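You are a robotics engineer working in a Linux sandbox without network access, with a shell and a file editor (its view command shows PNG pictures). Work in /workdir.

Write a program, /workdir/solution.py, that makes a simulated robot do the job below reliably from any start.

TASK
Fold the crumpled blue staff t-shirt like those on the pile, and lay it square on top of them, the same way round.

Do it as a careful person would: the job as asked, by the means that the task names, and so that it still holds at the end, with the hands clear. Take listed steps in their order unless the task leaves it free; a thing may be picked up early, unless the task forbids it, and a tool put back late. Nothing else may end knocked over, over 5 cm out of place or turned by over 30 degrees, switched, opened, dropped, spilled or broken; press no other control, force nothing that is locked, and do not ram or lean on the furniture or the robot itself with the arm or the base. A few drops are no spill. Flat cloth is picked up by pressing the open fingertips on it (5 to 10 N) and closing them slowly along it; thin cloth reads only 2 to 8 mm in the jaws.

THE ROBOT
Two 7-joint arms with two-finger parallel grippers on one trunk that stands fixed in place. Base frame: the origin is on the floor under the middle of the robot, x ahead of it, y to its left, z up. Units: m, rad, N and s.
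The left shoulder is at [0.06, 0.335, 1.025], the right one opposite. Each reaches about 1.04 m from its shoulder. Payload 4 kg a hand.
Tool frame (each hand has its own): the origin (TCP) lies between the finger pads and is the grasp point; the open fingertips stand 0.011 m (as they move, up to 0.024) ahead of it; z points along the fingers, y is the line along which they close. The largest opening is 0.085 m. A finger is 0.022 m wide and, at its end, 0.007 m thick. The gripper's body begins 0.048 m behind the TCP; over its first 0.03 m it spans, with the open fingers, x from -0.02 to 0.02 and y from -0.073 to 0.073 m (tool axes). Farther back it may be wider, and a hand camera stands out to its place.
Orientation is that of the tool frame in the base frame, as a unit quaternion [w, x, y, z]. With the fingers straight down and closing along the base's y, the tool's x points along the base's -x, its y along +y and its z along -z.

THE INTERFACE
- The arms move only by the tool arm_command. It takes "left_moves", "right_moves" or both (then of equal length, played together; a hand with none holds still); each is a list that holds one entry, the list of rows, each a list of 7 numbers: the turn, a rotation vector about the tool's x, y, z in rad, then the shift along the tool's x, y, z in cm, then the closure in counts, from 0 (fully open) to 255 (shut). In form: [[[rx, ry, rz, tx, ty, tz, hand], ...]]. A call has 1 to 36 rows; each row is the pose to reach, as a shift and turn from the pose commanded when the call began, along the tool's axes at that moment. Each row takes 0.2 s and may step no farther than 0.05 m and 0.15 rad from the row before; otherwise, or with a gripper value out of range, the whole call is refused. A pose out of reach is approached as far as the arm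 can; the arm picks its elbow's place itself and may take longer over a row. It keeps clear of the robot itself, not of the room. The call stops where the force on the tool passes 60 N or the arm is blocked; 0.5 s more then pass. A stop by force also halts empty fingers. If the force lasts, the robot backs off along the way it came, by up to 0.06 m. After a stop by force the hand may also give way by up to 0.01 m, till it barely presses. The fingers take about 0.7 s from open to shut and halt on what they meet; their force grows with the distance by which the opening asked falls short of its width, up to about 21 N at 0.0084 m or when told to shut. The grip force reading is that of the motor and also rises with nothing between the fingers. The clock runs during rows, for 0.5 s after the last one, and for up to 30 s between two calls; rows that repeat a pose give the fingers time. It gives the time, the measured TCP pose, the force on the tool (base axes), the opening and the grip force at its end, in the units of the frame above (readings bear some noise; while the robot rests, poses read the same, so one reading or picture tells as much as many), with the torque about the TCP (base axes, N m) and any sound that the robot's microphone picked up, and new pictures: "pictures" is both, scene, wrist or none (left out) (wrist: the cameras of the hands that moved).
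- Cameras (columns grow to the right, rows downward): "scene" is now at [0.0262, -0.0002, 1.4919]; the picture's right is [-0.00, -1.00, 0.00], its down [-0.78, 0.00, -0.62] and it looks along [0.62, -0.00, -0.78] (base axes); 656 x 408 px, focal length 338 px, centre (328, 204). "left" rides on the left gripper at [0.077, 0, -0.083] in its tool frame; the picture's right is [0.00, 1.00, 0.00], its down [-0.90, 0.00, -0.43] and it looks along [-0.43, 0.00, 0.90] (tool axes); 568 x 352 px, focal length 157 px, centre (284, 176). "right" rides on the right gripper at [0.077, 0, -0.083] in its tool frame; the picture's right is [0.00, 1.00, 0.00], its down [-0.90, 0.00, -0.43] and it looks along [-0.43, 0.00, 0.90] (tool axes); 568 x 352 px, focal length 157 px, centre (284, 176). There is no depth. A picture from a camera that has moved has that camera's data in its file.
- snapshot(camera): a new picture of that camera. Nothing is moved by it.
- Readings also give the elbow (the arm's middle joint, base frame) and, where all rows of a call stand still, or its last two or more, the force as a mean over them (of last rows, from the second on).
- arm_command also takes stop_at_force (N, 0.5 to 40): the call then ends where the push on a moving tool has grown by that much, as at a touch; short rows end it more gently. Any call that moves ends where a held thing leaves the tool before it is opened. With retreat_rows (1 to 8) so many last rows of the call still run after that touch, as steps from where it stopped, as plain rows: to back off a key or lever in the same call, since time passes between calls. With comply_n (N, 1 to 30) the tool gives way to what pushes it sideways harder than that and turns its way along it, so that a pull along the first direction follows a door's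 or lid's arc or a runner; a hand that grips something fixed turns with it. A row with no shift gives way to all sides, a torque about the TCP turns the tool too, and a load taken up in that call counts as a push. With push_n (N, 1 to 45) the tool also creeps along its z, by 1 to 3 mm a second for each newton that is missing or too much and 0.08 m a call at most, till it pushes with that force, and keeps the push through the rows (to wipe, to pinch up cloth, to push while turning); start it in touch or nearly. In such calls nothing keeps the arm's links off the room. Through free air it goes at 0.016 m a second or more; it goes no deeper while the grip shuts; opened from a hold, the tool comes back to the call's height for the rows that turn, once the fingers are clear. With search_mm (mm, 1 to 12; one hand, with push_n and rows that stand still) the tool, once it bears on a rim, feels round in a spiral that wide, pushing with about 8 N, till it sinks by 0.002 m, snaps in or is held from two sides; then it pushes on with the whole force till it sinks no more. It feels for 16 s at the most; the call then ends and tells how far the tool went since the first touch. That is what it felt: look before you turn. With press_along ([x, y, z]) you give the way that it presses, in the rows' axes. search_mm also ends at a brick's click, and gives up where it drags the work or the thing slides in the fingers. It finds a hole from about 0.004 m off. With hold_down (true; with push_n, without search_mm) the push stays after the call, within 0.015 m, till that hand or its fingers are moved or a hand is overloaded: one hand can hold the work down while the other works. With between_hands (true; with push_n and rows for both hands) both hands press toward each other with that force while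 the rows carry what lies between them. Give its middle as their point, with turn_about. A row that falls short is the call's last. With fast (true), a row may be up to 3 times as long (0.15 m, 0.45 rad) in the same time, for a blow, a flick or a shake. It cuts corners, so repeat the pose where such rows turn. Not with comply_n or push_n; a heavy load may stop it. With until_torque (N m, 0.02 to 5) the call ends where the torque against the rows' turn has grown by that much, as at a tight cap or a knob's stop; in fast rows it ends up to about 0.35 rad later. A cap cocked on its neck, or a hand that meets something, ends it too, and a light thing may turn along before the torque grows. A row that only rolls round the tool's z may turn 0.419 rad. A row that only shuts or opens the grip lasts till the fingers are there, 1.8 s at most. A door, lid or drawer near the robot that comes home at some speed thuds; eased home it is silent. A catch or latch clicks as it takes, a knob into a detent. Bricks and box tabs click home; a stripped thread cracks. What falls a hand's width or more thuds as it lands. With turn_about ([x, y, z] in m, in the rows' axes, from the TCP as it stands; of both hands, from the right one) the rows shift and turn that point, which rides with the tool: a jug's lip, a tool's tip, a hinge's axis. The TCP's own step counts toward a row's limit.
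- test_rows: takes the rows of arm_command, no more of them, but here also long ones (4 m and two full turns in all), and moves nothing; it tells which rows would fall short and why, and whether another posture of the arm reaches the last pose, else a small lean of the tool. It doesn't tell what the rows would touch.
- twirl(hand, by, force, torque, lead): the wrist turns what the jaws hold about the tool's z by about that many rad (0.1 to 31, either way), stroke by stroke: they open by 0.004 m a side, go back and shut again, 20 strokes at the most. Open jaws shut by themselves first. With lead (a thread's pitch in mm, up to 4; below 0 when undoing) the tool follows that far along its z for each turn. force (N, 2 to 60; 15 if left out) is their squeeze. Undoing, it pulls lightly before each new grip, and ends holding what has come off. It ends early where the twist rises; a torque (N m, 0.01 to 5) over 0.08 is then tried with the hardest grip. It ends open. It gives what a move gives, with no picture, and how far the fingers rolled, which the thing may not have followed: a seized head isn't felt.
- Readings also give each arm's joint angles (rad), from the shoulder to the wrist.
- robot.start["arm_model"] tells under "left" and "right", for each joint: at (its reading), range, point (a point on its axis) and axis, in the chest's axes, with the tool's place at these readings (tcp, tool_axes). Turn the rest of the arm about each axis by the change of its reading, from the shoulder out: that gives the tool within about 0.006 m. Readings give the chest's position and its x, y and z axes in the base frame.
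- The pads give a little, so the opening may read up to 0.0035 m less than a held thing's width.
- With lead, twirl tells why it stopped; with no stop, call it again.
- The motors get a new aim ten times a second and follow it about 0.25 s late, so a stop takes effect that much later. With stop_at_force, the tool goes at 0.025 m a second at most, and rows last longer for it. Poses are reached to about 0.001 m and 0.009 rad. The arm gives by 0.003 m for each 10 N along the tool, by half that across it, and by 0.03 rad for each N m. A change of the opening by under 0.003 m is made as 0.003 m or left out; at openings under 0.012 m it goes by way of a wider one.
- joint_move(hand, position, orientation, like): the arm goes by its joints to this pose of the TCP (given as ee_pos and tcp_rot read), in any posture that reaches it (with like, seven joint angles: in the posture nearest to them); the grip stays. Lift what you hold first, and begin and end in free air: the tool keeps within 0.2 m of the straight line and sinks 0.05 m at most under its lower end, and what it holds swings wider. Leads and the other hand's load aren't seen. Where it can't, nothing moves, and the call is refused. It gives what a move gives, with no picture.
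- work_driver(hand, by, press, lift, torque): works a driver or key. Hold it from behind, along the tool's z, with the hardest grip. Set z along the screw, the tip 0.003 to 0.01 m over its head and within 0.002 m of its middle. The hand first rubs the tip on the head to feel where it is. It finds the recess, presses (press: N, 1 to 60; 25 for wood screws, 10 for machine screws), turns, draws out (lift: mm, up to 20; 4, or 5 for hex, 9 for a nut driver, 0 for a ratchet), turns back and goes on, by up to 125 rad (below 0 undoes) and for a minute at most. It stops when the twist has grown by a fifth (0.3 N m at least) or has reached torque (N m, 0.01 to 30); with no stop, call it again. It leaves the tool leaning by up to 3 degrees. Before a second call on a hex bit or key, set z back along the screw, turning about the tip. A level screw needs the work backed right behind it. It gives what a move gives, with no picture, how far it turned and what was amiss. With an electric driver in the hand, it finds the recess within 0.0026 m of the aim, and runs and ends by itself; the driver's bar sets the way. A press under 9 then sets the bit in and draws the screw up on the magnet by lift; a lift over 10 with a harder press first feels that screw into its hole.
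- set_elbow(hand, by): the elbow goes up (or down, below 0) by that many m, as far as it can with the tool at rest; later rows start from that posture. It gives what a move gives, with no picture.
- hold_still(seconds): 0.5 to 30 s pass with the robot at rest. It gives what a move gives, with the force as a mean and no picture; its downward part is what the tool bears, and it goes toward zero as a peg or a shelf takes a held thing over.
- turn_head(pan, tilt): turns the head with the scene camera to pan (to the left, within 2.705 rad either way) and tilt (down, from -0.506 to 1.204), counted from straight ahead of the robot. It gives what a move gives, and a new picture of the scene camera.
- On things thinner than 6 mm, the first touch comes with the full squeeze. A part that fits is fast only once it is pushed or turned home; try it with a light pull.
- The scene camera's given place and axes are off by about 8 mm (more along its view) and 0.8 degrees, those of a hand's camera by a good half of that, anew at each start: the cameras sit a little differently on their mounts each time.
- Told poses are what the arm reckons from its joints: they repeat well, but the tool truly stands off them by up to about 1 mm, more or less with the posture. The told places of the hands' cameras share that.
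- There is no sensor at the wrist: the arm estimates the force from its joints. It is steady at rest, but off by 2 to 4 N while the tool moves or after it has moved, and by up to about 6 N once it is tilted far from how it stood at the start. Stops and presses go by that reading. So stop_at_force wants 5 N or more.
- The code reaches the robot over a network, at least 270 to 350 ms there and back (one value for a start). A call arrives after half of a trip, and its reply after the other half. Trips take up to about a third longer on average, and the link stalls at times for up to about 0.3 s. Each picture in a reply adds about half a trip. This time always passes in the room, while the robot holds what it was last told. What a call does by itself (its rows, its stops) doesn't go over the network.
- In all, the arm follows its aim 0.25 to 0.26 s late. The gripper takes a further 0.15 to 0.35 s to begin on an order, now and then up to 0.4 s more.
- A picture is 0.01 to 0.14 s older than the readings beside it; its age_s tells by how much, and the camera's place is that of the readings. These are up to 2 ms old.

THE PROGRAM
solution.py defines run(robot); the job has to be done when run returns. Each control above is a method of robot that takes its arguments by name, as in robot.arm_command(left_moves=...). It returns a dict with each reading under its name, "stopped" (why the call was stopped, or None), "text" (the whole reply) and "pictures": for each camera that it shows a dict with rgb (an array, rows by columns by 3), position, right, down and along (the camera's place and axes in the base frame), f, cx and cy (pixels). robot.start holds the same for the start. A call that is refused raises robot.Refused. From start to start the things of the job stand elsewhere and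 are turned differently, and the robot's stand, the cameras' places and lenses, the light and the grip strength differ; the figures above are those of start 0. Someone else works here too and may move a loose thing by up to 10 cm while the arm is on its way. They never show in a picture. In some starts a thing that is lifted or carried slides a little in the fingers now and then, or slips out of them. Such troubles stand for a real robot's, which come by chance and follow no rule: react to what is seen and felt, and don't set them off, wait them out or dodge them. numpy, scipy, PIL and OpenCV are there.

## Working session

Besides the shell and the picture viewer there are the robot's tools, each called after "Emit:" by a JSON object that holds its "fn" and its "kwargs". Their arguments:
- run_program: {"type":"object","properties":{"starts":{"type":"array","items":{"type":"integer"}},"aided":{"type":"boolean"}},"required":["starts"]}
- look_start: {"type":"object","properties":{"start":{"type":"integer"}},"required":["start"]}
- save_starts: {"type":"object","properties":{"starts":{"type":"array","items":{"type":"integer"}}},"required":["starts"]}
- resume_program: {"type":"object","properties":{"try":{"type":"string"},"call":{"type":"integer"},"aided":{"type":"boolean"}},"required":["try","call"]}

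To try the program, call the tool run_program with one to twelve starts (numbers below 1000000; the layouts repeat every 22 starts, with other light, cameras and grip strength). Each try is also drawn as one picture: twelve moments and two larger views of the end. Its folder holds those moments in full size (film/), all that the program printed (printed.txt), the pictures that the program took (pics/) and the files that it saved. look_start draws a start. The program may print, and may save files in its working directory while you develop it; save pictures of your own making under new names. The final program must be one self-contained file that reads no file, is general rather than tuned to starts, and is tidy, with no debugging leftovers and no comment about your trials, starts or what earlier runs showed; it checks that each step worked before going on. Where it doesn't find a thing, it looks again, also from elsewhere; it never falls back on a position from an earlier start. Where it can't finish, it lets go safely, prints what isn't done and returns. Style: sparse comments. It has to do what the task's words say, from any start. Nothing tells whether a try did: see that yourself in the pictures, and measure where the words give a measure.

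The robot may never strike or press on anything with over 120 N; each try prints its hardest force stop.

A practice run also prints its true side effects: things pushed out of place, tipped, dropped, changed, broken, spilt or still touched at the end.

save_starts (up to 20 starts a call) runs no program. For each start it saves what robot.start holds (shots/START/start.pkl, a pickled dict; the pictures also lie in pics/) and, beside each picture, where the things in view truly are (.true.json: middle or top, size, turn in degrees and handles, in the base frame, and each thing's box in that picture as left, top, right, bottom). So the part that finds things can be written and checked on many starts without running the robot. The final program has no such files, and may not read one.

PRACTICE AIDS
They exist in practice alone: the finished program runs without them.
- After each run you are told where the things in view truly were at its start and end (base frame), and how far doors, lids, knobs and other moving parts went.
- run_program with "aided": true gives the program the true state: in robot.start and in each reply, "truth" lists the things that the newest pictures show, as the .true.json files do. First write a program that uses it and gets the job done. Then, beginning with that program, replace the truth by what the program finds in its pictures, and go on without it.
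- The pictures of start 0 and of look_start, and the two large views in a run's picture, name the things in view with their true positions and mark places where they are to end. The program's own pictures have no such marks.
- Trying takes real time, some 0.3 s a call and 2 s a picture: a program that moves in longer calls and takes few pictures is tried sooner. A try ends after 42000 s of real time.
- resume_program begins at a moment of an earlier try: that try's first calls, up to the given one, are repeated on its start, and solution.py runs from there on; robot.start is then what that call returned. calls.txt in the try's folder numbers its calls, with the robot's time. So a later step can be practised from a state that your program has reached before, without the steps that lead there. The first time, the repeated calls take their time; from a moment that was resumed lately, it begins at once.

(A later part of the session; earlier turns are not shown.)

View /workdir/pics/t.png

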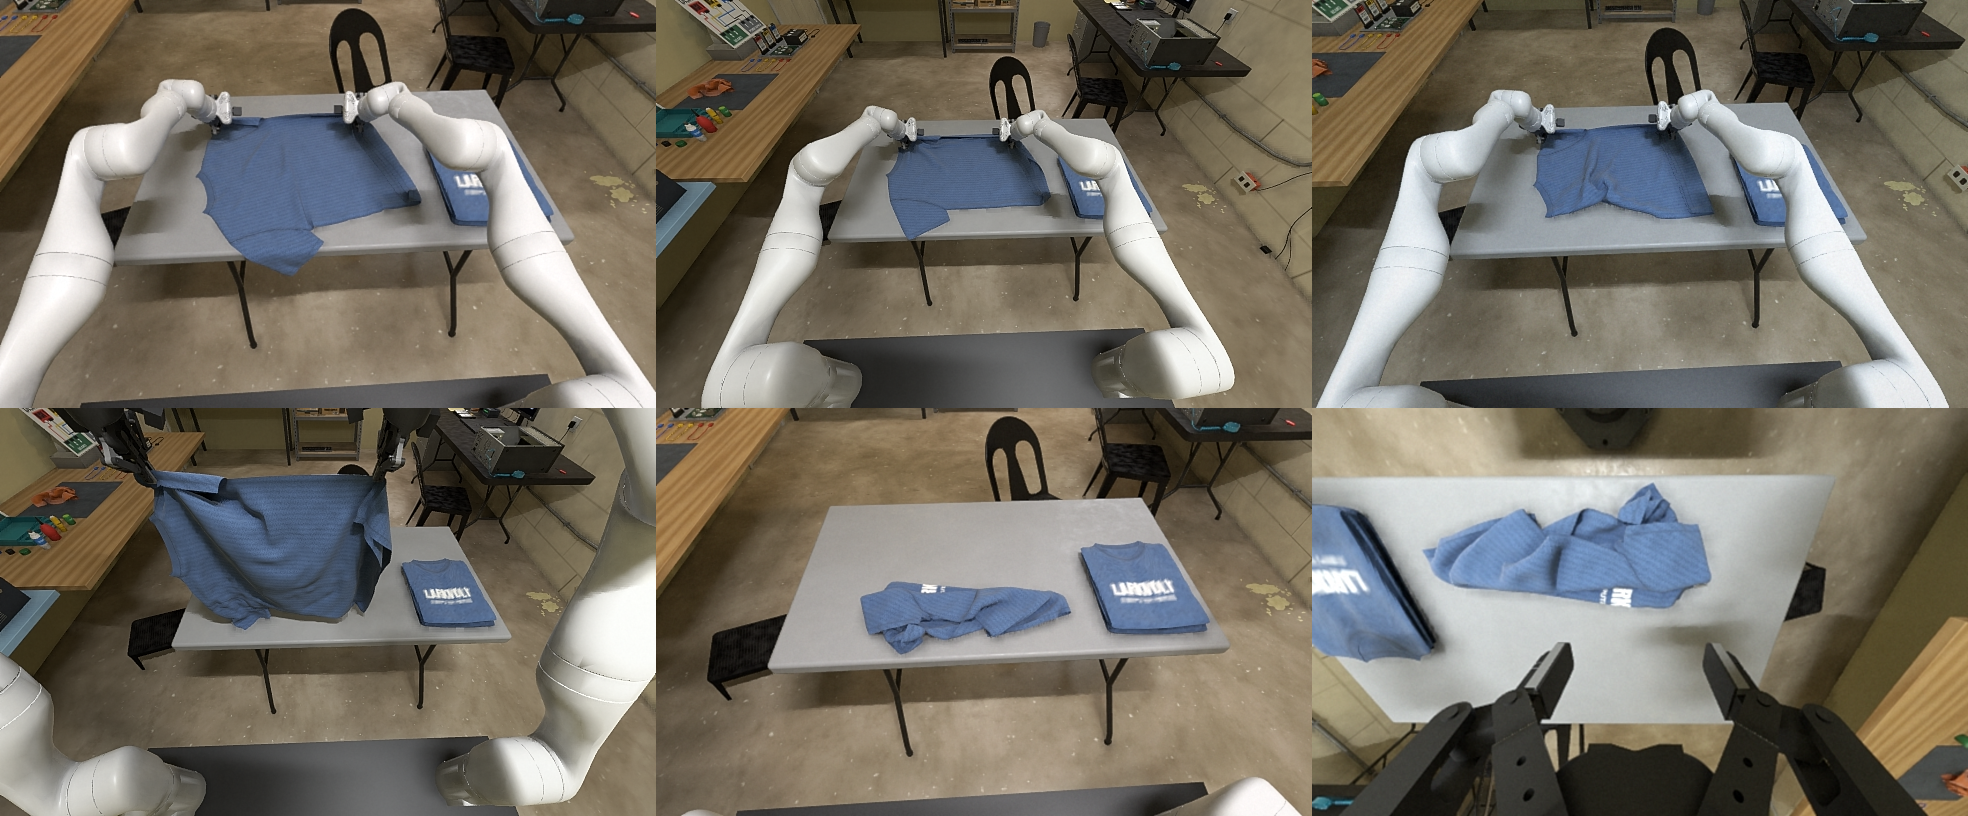

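```bash
cd /workdir/src; wc -l *.py; cat build.sh; cat p0_head.py p1_view.py
```

```text
   77 dev_tail.py
   11 hdr.py
   40 p0_head.py
  160 p1_view.py
  119 p2_shapes.py
  136 p3_rig.py
  471 p4_job.py
   35 replay.py
   21 t_cal.py
   16 t_heap.py
   32 t_mock.py
   15 t_pile.py
   13 t_seg.py
   25 t_shapes.py
    5 t_states.py
 1176 total
#!/bin/bash
# build.sh [dev [extra.py]]
cd /workdir/src
cat p0_head.py p1_view.py p2_shapes.py p3_rig.py p4_job.py > /workdir/solution.py
[ "$1" = dev ] && cat dev_tail.py $2 >> /workdir/solution.py
python3 -m py_compile /workdir/solution.py
"""Spreads the crumpled t-shirt, folds it like those on the pile and lays it on top of them.

Every fold is a tuck: two hands pinch the fold line, lift till the flap hangs and lay the shirt back over it, so
the print stays up. The side folds are made on the pile, which is slid into both hands' reach and back for that.
"""
import itertools

import cv2
import numpy as np
from scipy import ndimage as ndi
from scipy.optimize import least_squares
from scipy.spatial import cKDTree
from scipy.spatial.transform import Rotation as Rot

PI = np.pi


def unit(v):
    v = np.asarray(v, float)
    return v / (np.linalg.norm(v) + 1e-12)


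def heading(angle):
    return np.array([np.cos(angle), np.sin(angle)])


def bearing(v):
    return np.arctan2(v[1], v[0])


def wrapped(angle):
    return (angle + PI) % (2 * PI) - PI


def rotvec(v):
    return Rot.from_rotvec(v).as_matrix()


def turn_between(a, b):
    return Rot.from_matrix(a.T @ b).as_rotvec()


# ---------------------------------------------------------------- pictures

CELL = 0.0025
ORIGIN = np.array([0.2, -1.0])
MAP = ORIGIN + CELL * np.moveaxis(np.mgrid[:480, :760], 0, -1)
WORKPLACE = (abs(MAP[..., 0] - 0.78) < 0.42) & (abs(MAP[..., 1] + 0.08) < 0.75)


def cells(xy):
    """Places on the table as (column, row) of the top views."""
    return ((np.asarray(xy, float) - ORIGIN) / CELL)[..., ::-1]


def places(uv):
    return ORIGIN + CELL * np.asarray(uv, float)[..., ::-1]


def sample(image, xy):
    uv = cells(xy)
    return ndi.map_coordinates(image.astype(np.float32), [uv[..., 1], uv[..., 0]], order=1)


def disk(radius):
    n = 2 * int(round(radius / CELL)) + 1
    return cv2.getStructuringElement(cv2.MORPH_ELLIPSE, (n, n))


def grown(mask, radius):
    return (cv2.dilate if radius > 0 else cv2.erode)(mask.astype(np.uint8), disk(abs(radius))) > 0


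def filled(polygon):
    mask = np.zeros(MAP.shape[:2], np.uint8)
    cv2.fillPoly(mask, [np.round(16 * cells(polygon)).astype(np.int32)], 1, shift=4)
    return mask > 0


def largest(mask):
    labels, n = ndi.label(mask)
    return labels == 1 + np.argmax(np.bincount(labels.ravel(), minlength=2)[1:])


def area(mask):
    return mask.sum() * CELL ** 2


def outline(mask):
    contours, _ = cv2.findContours(mask.astype(np.uint8), cv2.RETR_EXTERNAL, cv2.CHAIN_APPROX_NONE)
    return ndi.gaussian_filter1d(places(max(contours, key=len)[:, 0]), 1.0, axis=0, mode="wrap")


class View:
    """A picture with its camera, whose mount may be corrected by a turn and a shift in its own axes."""

    def __init__(self, name, picture, mount=np.zeros(6)):
        self.name, self.picture = name, picture
        axes = np.array([picture[k] for k in ("right", "down", "along")], float).T
        self.position = picture["position"] + axes @ mount[3:]
        self.axes = axes @ rotvec(mount[:3])
        self.centre = np.array([picture["cx"], picture["cy"]]) - 0.5

    def pixels(self, points):
        d = (points - self.position) @ self.axes
        return self.centre + self.picture["f"] * d[..., :2] / np.maximum(d[..., 2:], 1e-3)

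    def rays(self, pixels):
        return np.c_[(pixels - self.centre) / self.picture["f"], np.ones(len(pixels))] @ self.axes.T

    def top(self, z):
        """The picture as seen from above, true for things at height z."""
        uv = self.pixels(np.dstack([MAP, np.full(MAP.shape[:2], z)])).astype(np.float32)
        return cv2.remap(self.picture["rgb"].astype(np.float32), uv[..., 0], uv[..., 1], cv2.INTER_LINEAR)


def blueness(top):
    smooth = cv2.GaussianBlur(top, (0, 0), 0.8)
    return (smooth[..., 2] - smooth[..., 0]) / (smooth[..., 2] + smooth[..., 0] + 20)


def bluest(blue):
    """The parts of a top view that are surely cloth."""
    return grown(grown(blue > max(np.percentile(blue[WORKPLACE], 97) - 0.08, 0.08), -0.015), 0.015) & WORKPLACE


def segment(top):
    """Masks of the blue cloth (with its print), of the print and of the bare table."""
    blue, light = blueness(top), top.mean(2)
    sure = bluest(blue)
    ring = grown(sure, 0.05) & ~grown(sure, 0.015) & (light > 30)
    if not ring.any():
        return ring, ring, ring
    ring &= light >= np.median(light[ring])
    grey = np.median(blue[ring])
    share = (blue - grey) / (np.median(blue[sure]) - grey)
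    cloth = grown(grown(share > 0.42, -0.003), 0.003)
    whole = ndi.binary_fill_holes(cloth)
    white = grown(whole, -0.006) & (share < 0.6) & (light > 1.4 * np.median(light[sure]))
    return whole, white, (abs(share) < 0.25) & (light > 0.55 * np.median(light[ring])) & ~whole


def common_height(a, b):
    """The height at which the cloth in two views coincides best."""
    def overlap(z):
        tops = a.top(z), b.top(z)
        one, other = (bluest(blueness(t)) for t in tops)
        return (one & other).sum() / (((one | other) & (tops[0][..., 2] > 0) & (tops[1][..., 2] > 0)).sum() + 1)
    return max(np.arange(0.6, 0.93, 0.015), key=overlap)


def tracks(views, z):
    """Spots on the cloth that several views show: rows of spot, view, pixel column and pixel row."""
    tops = [v.top(z) for v in views]
    greys = [np.log(t[..., 0] + 30) for t in tops]
    half, slack, found, spots = 11, 16, [], []
    for top, grey in zip(tops, greys):
        near = grown(segment(top)[0], 0.005) & grown(top[..., 2] > 0, -0.04)
        corners = cv2.goodFeaturesToTrack(cv2.GaussianBlur(grey, (0, 0), 1.2), 30, 0.03, 9, mask=near.astype(np.uint8), blockSize=7)
        for u, v in [] if corners is None else corners[:, 0].astype(int):
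            if min(u, v, grey.shape[1] - 1 - u, grey.shape[0] - 1 - v) < half + slack:
                continue
            patch, seen, r = grey[v - half:v + half + 1, u - half:u + half + 1], [], half + slack
            for k, other in enumerate(greys):
                score = cv2.matchTemplate(other[v - r:v + r + 1, u - r:u + r + 1], patch, cv2.TM_CCOEFF_NORMED)
                j, i = np.unravel_index(np.argmax(score), score.shape)
                if score[j, i] > 0.8 and 0 < min(i, j) and max(i, j) < 2 * slack:
                    fine = [0.5 * (s[0] - s[2]) / (s[0] - 2 * s[1] + s[2] - 1e-9) for s in (score[j, i - 1:i + 2], score[j - 1:j + 2, i])]
                    seen.append([len(spots), k, *views[k].pixels(np.r_[places(np.add([u + i - slack, v + j - slack], fine)), z])])
            if len(seen) >= 3:
                found += seen
                spots.append((u, v))
    return np.array(found).reshape(-1, 4)


def adjust(views, z):
    """The mount corrections that make the views agree, and the tracked spots in space."""
    found, names = tracks(views, z), sorted({v.name for v in views})
    spot, which = found[:, :2].astype(int).T
    spread = np.array([[0.008] * 3 + [0.008] * 3 if n == "scene" else [0.0045] * 3 + [0.004] * 3 for n in names])
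    weight = np.ones(len(found))

    def misses(x):
        mounts = dict(zip(names, x.reshape(-1, 6) * spread))
        start, way = np.zeros((2, len(found), 3))
        for k, v in enumerate(views):
            v = View(v.name, v.picture, mounts[v.name])
            start[which == k], way[which == k] = v.position, v.rays(found[which == k, 2:])
        across = np.eye(3) - way[:, :, None] * way[:, None] / (way ** 2).sum(1)[:, None, None]
        A, b = np.zeros((spot.max() + 1, 3, 3)), np.zeros((spot.max() + 1, 3, 1))
        np.add.at(A, spot, weight[:, None, None] * across)
        np.add.at(b, spot, weight[:, None, None] * across @ start[..., None])
        points = np.linalg.solve(A, b)[..., 0]
        return (across @ (points[spot] - start)[..., None])[..., 0] / 0.002, points, mounts

    x = np.zeros(spread.size)
    for scale in (4, 2, 1, 0.6, 0.4, 0.4):
        x = least_squares(lambda x: np.r_[(misses(x)[0] * np.sqrt(weight)[:, None]).ravel(), x], x).x
        weight = 1 / (1 + (misses(x)[0] ** 2).sum(1) / scale ** 2)
    return misses(x)[1:]
```

```bash
cd /workdir/src; cat p2_shapes.py p3_rig.py
```

```text
# ---------------------------------------------------------------- shapes

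# The shirt's frame: origin between the collar's peaks, x toward the collar, y to the left of that.
LENGTH, HALF_BODY, HALF_SPAN = 0.68, 0.237, 0.365
HALF_SHIRT = np.array([(-LENGTH, 0), (-LENGTH, -0.234), (-0.27, -0.243), (-0.28, -0.3), (-0.16, -HALF_SPAN),
                       (-0.06, -0.205), (0, -0.078), (-0.018, -0.04), (-0.02, 0)])
SHIRT = np.vstack([HALF_SHIRT, HALF_SHIRT[-2:0:-1] * [1, -1]])
PRINT_DROP = 0.221
FOLDED = np.array([0.372, 0.286])
PILE_PRINT_DROP = 0.048
PRINT_SKEW = 0.015


class Pose:
    """A frame on the table."""

    def __init__(self, origin, angle):
        self.origin, self.angle = np.asarray(origin, float), wrapped(angle)
        self.axes = np.array([heading(angle), heading(angle + PI / 2)])

    def at(self, local):
        return self.origin + np.asarray(local, float) @ self.axes

    def local(self, xy):
        return (np.asarray(xy, float) - self.origin) @ self.axes.T

    def shifted(self, local):
        return Pose(self.at(local), self.angle)


def box(size):
    return np.array([(-1, -1), (1, -1), (1, 1), (-1, 1)]) * np.asarray(size) / 2


def rim(polygon, step=0.005):
    """Evenly spaced points round a polygon, counterclockwise, and their outward normals."""
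    polygon = np.asarray(polygon, float)
    if cv2.contourArea(polygon.astype(np.float32), oriented=True) < 0:
        polygon = polygon[::-1]
    closed = np.vstack([polygon, polygon[:1]])
    way = np.r_[0, np.cumsum(np.linalg.norm(np.diff(closed, axis=0), axis=1))]
    points = np.c_[tuple(np.interp(np.arange(0, way[-1] - step / 2, step), way, c) for c in closed.T)]
    along = np.roll(points, -2, 0) - np.roll(points, 2, 0)
    return points, along[:, ::-1] * [1, -1] / (np.linalg.norm(along, axis=1, keepdims=True) + 1e-9)


class Edge:
    """The outline of a mask, to which model outlines are fitted."""

    def __init__(self, mask):
        self.points, self.normals = rim(outline(mask), CELL)
        self.tree = cKDTree(np.c_[self.points, 0.015 * self.normals])

    def nearest(self, model, pose):
        return self.tree.query(np.c_[pose.at(model[0]), 0.015 * model[1] @ pose.axes])

    def matches(self, model, pose, within=0.012):
        return self.nearest(model, pose)[0] < within

    def snap(self, model, pose, scales=(0.06, 0.04, 0.03, 0.02, 0.015, 0.01, 0.01, 0.007, 0.007)):
        for scale in scales:
            miss, k = self.nearest(model, pose)
            points, n = pose.at(model[0]), self.normals[k]
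            middle = points.mean(0)
            arm = points - middle
            J = np.c_[n, arm[:, 0] * n[:, 1] - arm[:, 1] * n[:, 0]]
            weighted = J.T / (1 + (miss / scale) ** 2) ** 2
            step = np.linalg.solve(weighted @ J + np.diag([0.3, 0.3, 0.01]), weighted @ ((self.points[k] - points) * n).sum(1))
            pose = Pose(Pose(middle + step[:2], step[2]).at(pose.origin - middle), pose.angle + step[2])
        return pose


def part(model, chosen):
    return model[0][chosen], model[1][chosen]


def prints(top, white):
    """The whole prints in a top view, as poses with x toward the collar."""
    labels, n = ndi.label(grown(white, 0.012))
    found = []
    for k in range(1, n + 1):
        patch, red = labels == k, top[..., 0]
        if area(patch) < 0.008:
            continue
        ground = np.median(red[patch & ~grown(white, 0.005)])
        weight = np.clip(red[patch] - ground - 0.15 * (np.percentile(red[patch], 95) - ground), 0, None)
        middle = np.average(MAP[patch], 0, weight)
        spread, axes = np.linalg.eigh(np.cov(MAP[patch].T, aweights=weight))
        up = axes[:, 0] * -np.sign(weight @ ((MAP[patch] - middle) @ axes[:, 0]) ** 3)
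        if 0.044 < spread[1] ** 0.5 < 0.06 and 0.012 < spread[0] ** 0.5 < 0.028:
            found.append(Pose(middle, bearing(up) - PRINT_SKEW))
    return found


def fit_shirt(mask):
    """The pose at which most of the spread shirt's outline lies on the mask's."""
    edge, model, middle = Edge(mask), rim(SHIRT, 0.012), MAP[mask].mean(0)
    tries = [Pose(middle, a).shifted([0.31 + dx, dy]) for a in np.arange(0, 2 * PI, PI / 8)
             for dx, dy in ((0, 0), (0.05, 0), (-0.05, 0), (0, 0.06), (0, -0.06))]
    return max((edge.snap(model, p) for p in tries), key=lambda p: np.exp(-(edge.nearest(model, p)[0] / 0.012) ** 2).sum())


def corners(top, mask):
    """Spots just inside the corners of the cloth, each with a merit that is high for sharp and smooth ones."""
    points = rim(outline(mask), CELL)[0]
    ahead, behind = np.roll(points, -12, 0) - points, np.roll(points, 12, 0) - points
    opening = np.angle((behind @ [1, 1j]) / (ahead @ [1, 1j])) % (2 * PI)
    shade = np.log(top[..., 2] + 10)
    creases = abs(ndi.gaussian_filter(shade, 1.2) - ndi.gaussian_filter(shade, 3))
    inner, found = grown(mask, -0.012), []
    for k in np.flatnonzero((opening == ndi.minimum_filter1d(opening, 25, mode="wrap")) & (opening < 2.4)):
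        inward = unit(ahead[k] + behind[k])
        spot = points[k] + inward * min(0.019 / np.sin(opening[k] / 2), 0.04)
        near = inner & (np.linalg.norm(MAP - spot, axis=2) < 0.035)
        if near.sum() > 20:
            found.append((spot, -max(opening[k] - 1.7, 0) - min(20 * creases[near].mean(), 1.0)))
    return found


# ---------------------------------------------------------------- arms

HANDS = ("left", "right")
SIDE = {"left": 1, "right": -1}
SHOULDER = {h: np.array([0.06, 0.335 * s, 1.025]) for h, s in SIDE.items()}
UPPER_ARM, FOREARM, HAND_LENGTH = 0.421, 0.314, 0.31
TIP = 0.016
SHUT = 255


def frame(yaw, lean):
    """Fingers down and rolled by yaw, then leaning by a vector (rad) that tells where they point."""
    return rotvec([lean[1], -lean[0], 0]) @ rotvec([0, 0, yaw]) @ np.diag([-1.0, 1.0, -1.0])


def strain(hand, p, leans):
    """By how much the arm's span and its wrist's bend fall short of p, for each lean."""
    a = np.linalg.norm(leans, axis=1)
    along = np.c_[leans * np.sinc(a / PI)[:, None], -np.cos(a)]
    wrist = p - SHOULDER[hand] - (HAND_LENGTH + TIP) * along
    span, flat = np.linalg.norm(wrist, axis=1), np.linalg.norm(wrist[:, :2], axis=1)
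    elbow = np.arccos(np.clip((span ** 2 + FOREARM ** 2 - UPPER_ARM ** 2) / (2 * span * FOREARM), -1, 1))
    rise = np.arctan2(wrist[:, 2], flat) - elbow
    forearm = np.c_[wrist[:, :2] * (np.cos(rise) / flat)[:, None], np.sin(rise)]
    bend = np.arccos(np.clip((forearm * along).sum(1), -1, 1))
    return np.maximum(span - 0.715, 0) + 0.1 * np.maximum(bend - 1.75, 0)


def reaching_lean(hand, p, lean):
    """The given lean, plus the least lean away from the shoulder with which the arm reaches p."""
    leans = lean + np.outer(np.arange(0, 2.4, 0.004), unit((p - SHOULDER[hand])[:2]))
    return leans[np.argmin(strain(hand, p, leans))]


def level_lean(hand, p, yaw, ahead=0):
    """A lean that reaches p with both fingertips level and the camera clear of the table, or None."""
    leans = np.outer(sorted(np.arange(-0.85, 0.45, 0.02), key=lambda a: abs(a - ahead * np.cos(yaw))), heading(yaw))
    fits = strain(hand, p, leans) == 0
    return leans[np.argmax(fits)] if fits.any() else None


class Rig:
    """Moves the points between the fingertips through states [x, y, z, yaw, closure, lean x, lean y]."""

    def __init__(self, robot):
        self.robot, self.read = robot, dict(robot.start)
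        self.aim, self.at = {}, {}
        for h in HANDS:
            p, R = self.aim[h] = self.measured(h)
            lean = np.arccos(np.clip(-R[2, 2], -1, 1)) * unit(R[:2, 2])
            yaw = -bearing((frame(0, lean).T @ R)[:2, 0])
            yaw = SIDE[h] * ((SIDE[h] * yaw + 0.6) % (2 * PI) - 0.6)
            closure = SHUT if self.gap(h) < 0.015 else max(SHUT * (1 - self.gap(h) / 0.085), 0)
            self.at[h] = np.array([*p, yaw, closure, *lean])

    def measured(self, h):
        R = Rot.from_quat(np.roll(self.read[h + "_tcp_rot"], -1)).as_matrix()
        return self.read[h + "_ee_pos"] + TIP * R[:, 2], R

    def gap(self, h):
        return self.read[h + "_finger_gap"]

    @staticmethod
    def turn_of(h, state):
        return frame(state[3], reaching_lean(h, state[:3], state[5:]))

    def plan(self, ways):
        """States, one a row, through the legs of both hands in step."""
        at, paths, u = dict(self.at), {h: [] for h in ways}, np.linspace(0, 1, 41)
        for k in range(max(map(len, ways.values()))):
            legs = {h: way[k] if k < len(way) else {} for h, way in ways.items()}
            pace, cost, to = min(leg.get("pace", 0.046) for leg in legs.values()), np.full(40, 1e-6), {}
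            for h, leg in legs.items():
                s = to[h] = at[h].copy()
                s[:2], s[2], s[3] = leg.get("xy", s[:2]), leg.get("z", s[2]), leg.get("yaw", s[3])
                s[4], s[5:] = leg.get("grip", s[4]), leg.get("lean", s[5:])
                s[:3] += leg.get("by", 0)
                turns = Rot.from_matrix([self.turn_of(h, state) for state in at[h] + np.outer(u, s - at[h])])
                cost = np.maximum(cost, (turns[:-1].inv() * turns[1:]).magnitude() / 0.125)
                cost = np.maximum(cost, np.linalg.norm((s - at[h])[:3]) / 40 / pace)
            total = np.r_[0, np.cumsum(cost)]
            n = max(int(np.ceil(total[-1] - 1e-3)), *(leg.get("rows", 1) for leg in legs.values()))
            for h in ways:
                paths[h] += [at[h] + f * (to[h] - at[h]) for f in np.interp(np.arange(1, n + 1) / n, total / total[-1], u)]
            at = to
        return {h: np.array(path) for h, path in paths.items()}

    def rows(self, paths):
        """The paths as rows from the commanded poses, with steps that are too long split."""
        table = []
        for h, path in paths.items():
            p0, R0 = self.aim[h]
            rows = [np.r_[np.zeros(6), self.at[h][4]]]
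            for s in path:
                R = self.turn_of(h, s)
                turn, shift = turn_between(R0, R), R0.T @ (s[:3] - p0 - TIP * (R[:, 2] - R0[:, 2]))
                turn = min((turn, turn - 2 * PI * unit(turn)), key=lambda t: np.linalg.norm(t - rows[-1][:3]))
                rows.append(np.r_[turn, 100 * shift, s[4]])
            table.append(rows)
        table, steps = np.swapaxes(table, 0, 1), []
        for a, b in zip(table, table[1:]):
            turn = (Rot.from_rotvec(a[:, :3]).inv() * Rot.from_rotvec(b[:, :3])).magnitude().max()
            n = int(max(turn / 0.145, np.linalg.norm((b - a)[:, 3:6], axis=1).max() / 4.9)) + 1
            steps += [a + (b - a) * (i + 1) / n for i in range(n)]
        return {h + "_moves": [[[*map(float, r[i, :6]), int(round(r[i, 6]))] for r in steps]] for i, h in enumerate(paths)}

    def move(self, ways, pictures="none", **options):
        """Runs each hand's legs (dicts of xy, z, by, yaw, grip, lean, rows, pace); gives why it stopped, or None."""
        paths = self.plan(ways)
        for _ in range(8):
            left = len(next(iter(paths.values())))
            size = -(-left // -(-left // 30))
            parts = {h: path[:size] for h, path in paths.items()}
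            rows = {key: [moves[0][:36]] for key, moves in self.rows(parts).items()}
            reply = self.robot.arm_command(**rows, pictures=pictures if size == left else "none", **options)
            self.read.update(reply)
            misses = np.max([np.linalg.norm(parts[h][:, :3] - self.measured(h)[0], axis=1) for h in parts], axis=0)
            pushed = "push_n" in options
            done = size if pushed or (misses[-1] < 0.025 and not reply["stopped"]) else size - np.argmin(misses[::-1])
            for h in parts:
                self.follow(h, parts[h][done - 1], reply["stopped"], pushed)
            if reply["stopped"] or done == left:
                return reply["stopped"]
            paths = {h: path[done:] for h, path in paths.items()}
        return "the arms fall short"

    def follow(self, h, state, stopped, pushed):
        """Keeps the pose that the next rows count from in step with the arm."""
        p, R = self.measured(h)
        off = np.linalg.norm(p - state[:3])
        state = self.at[h] = np.r_[p if stopped or pushed or off > 0.025 else state[:3], state[3:]]
        meant = self.turn_of(h, state)
        astray = stopped or np.linalg.norm(turn_between(meant, R)) > (0.025 if pushed else 0.012)
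        self.aim[h] = p if off > 0.002 else state[:3].copy(), R if astray else meant
```

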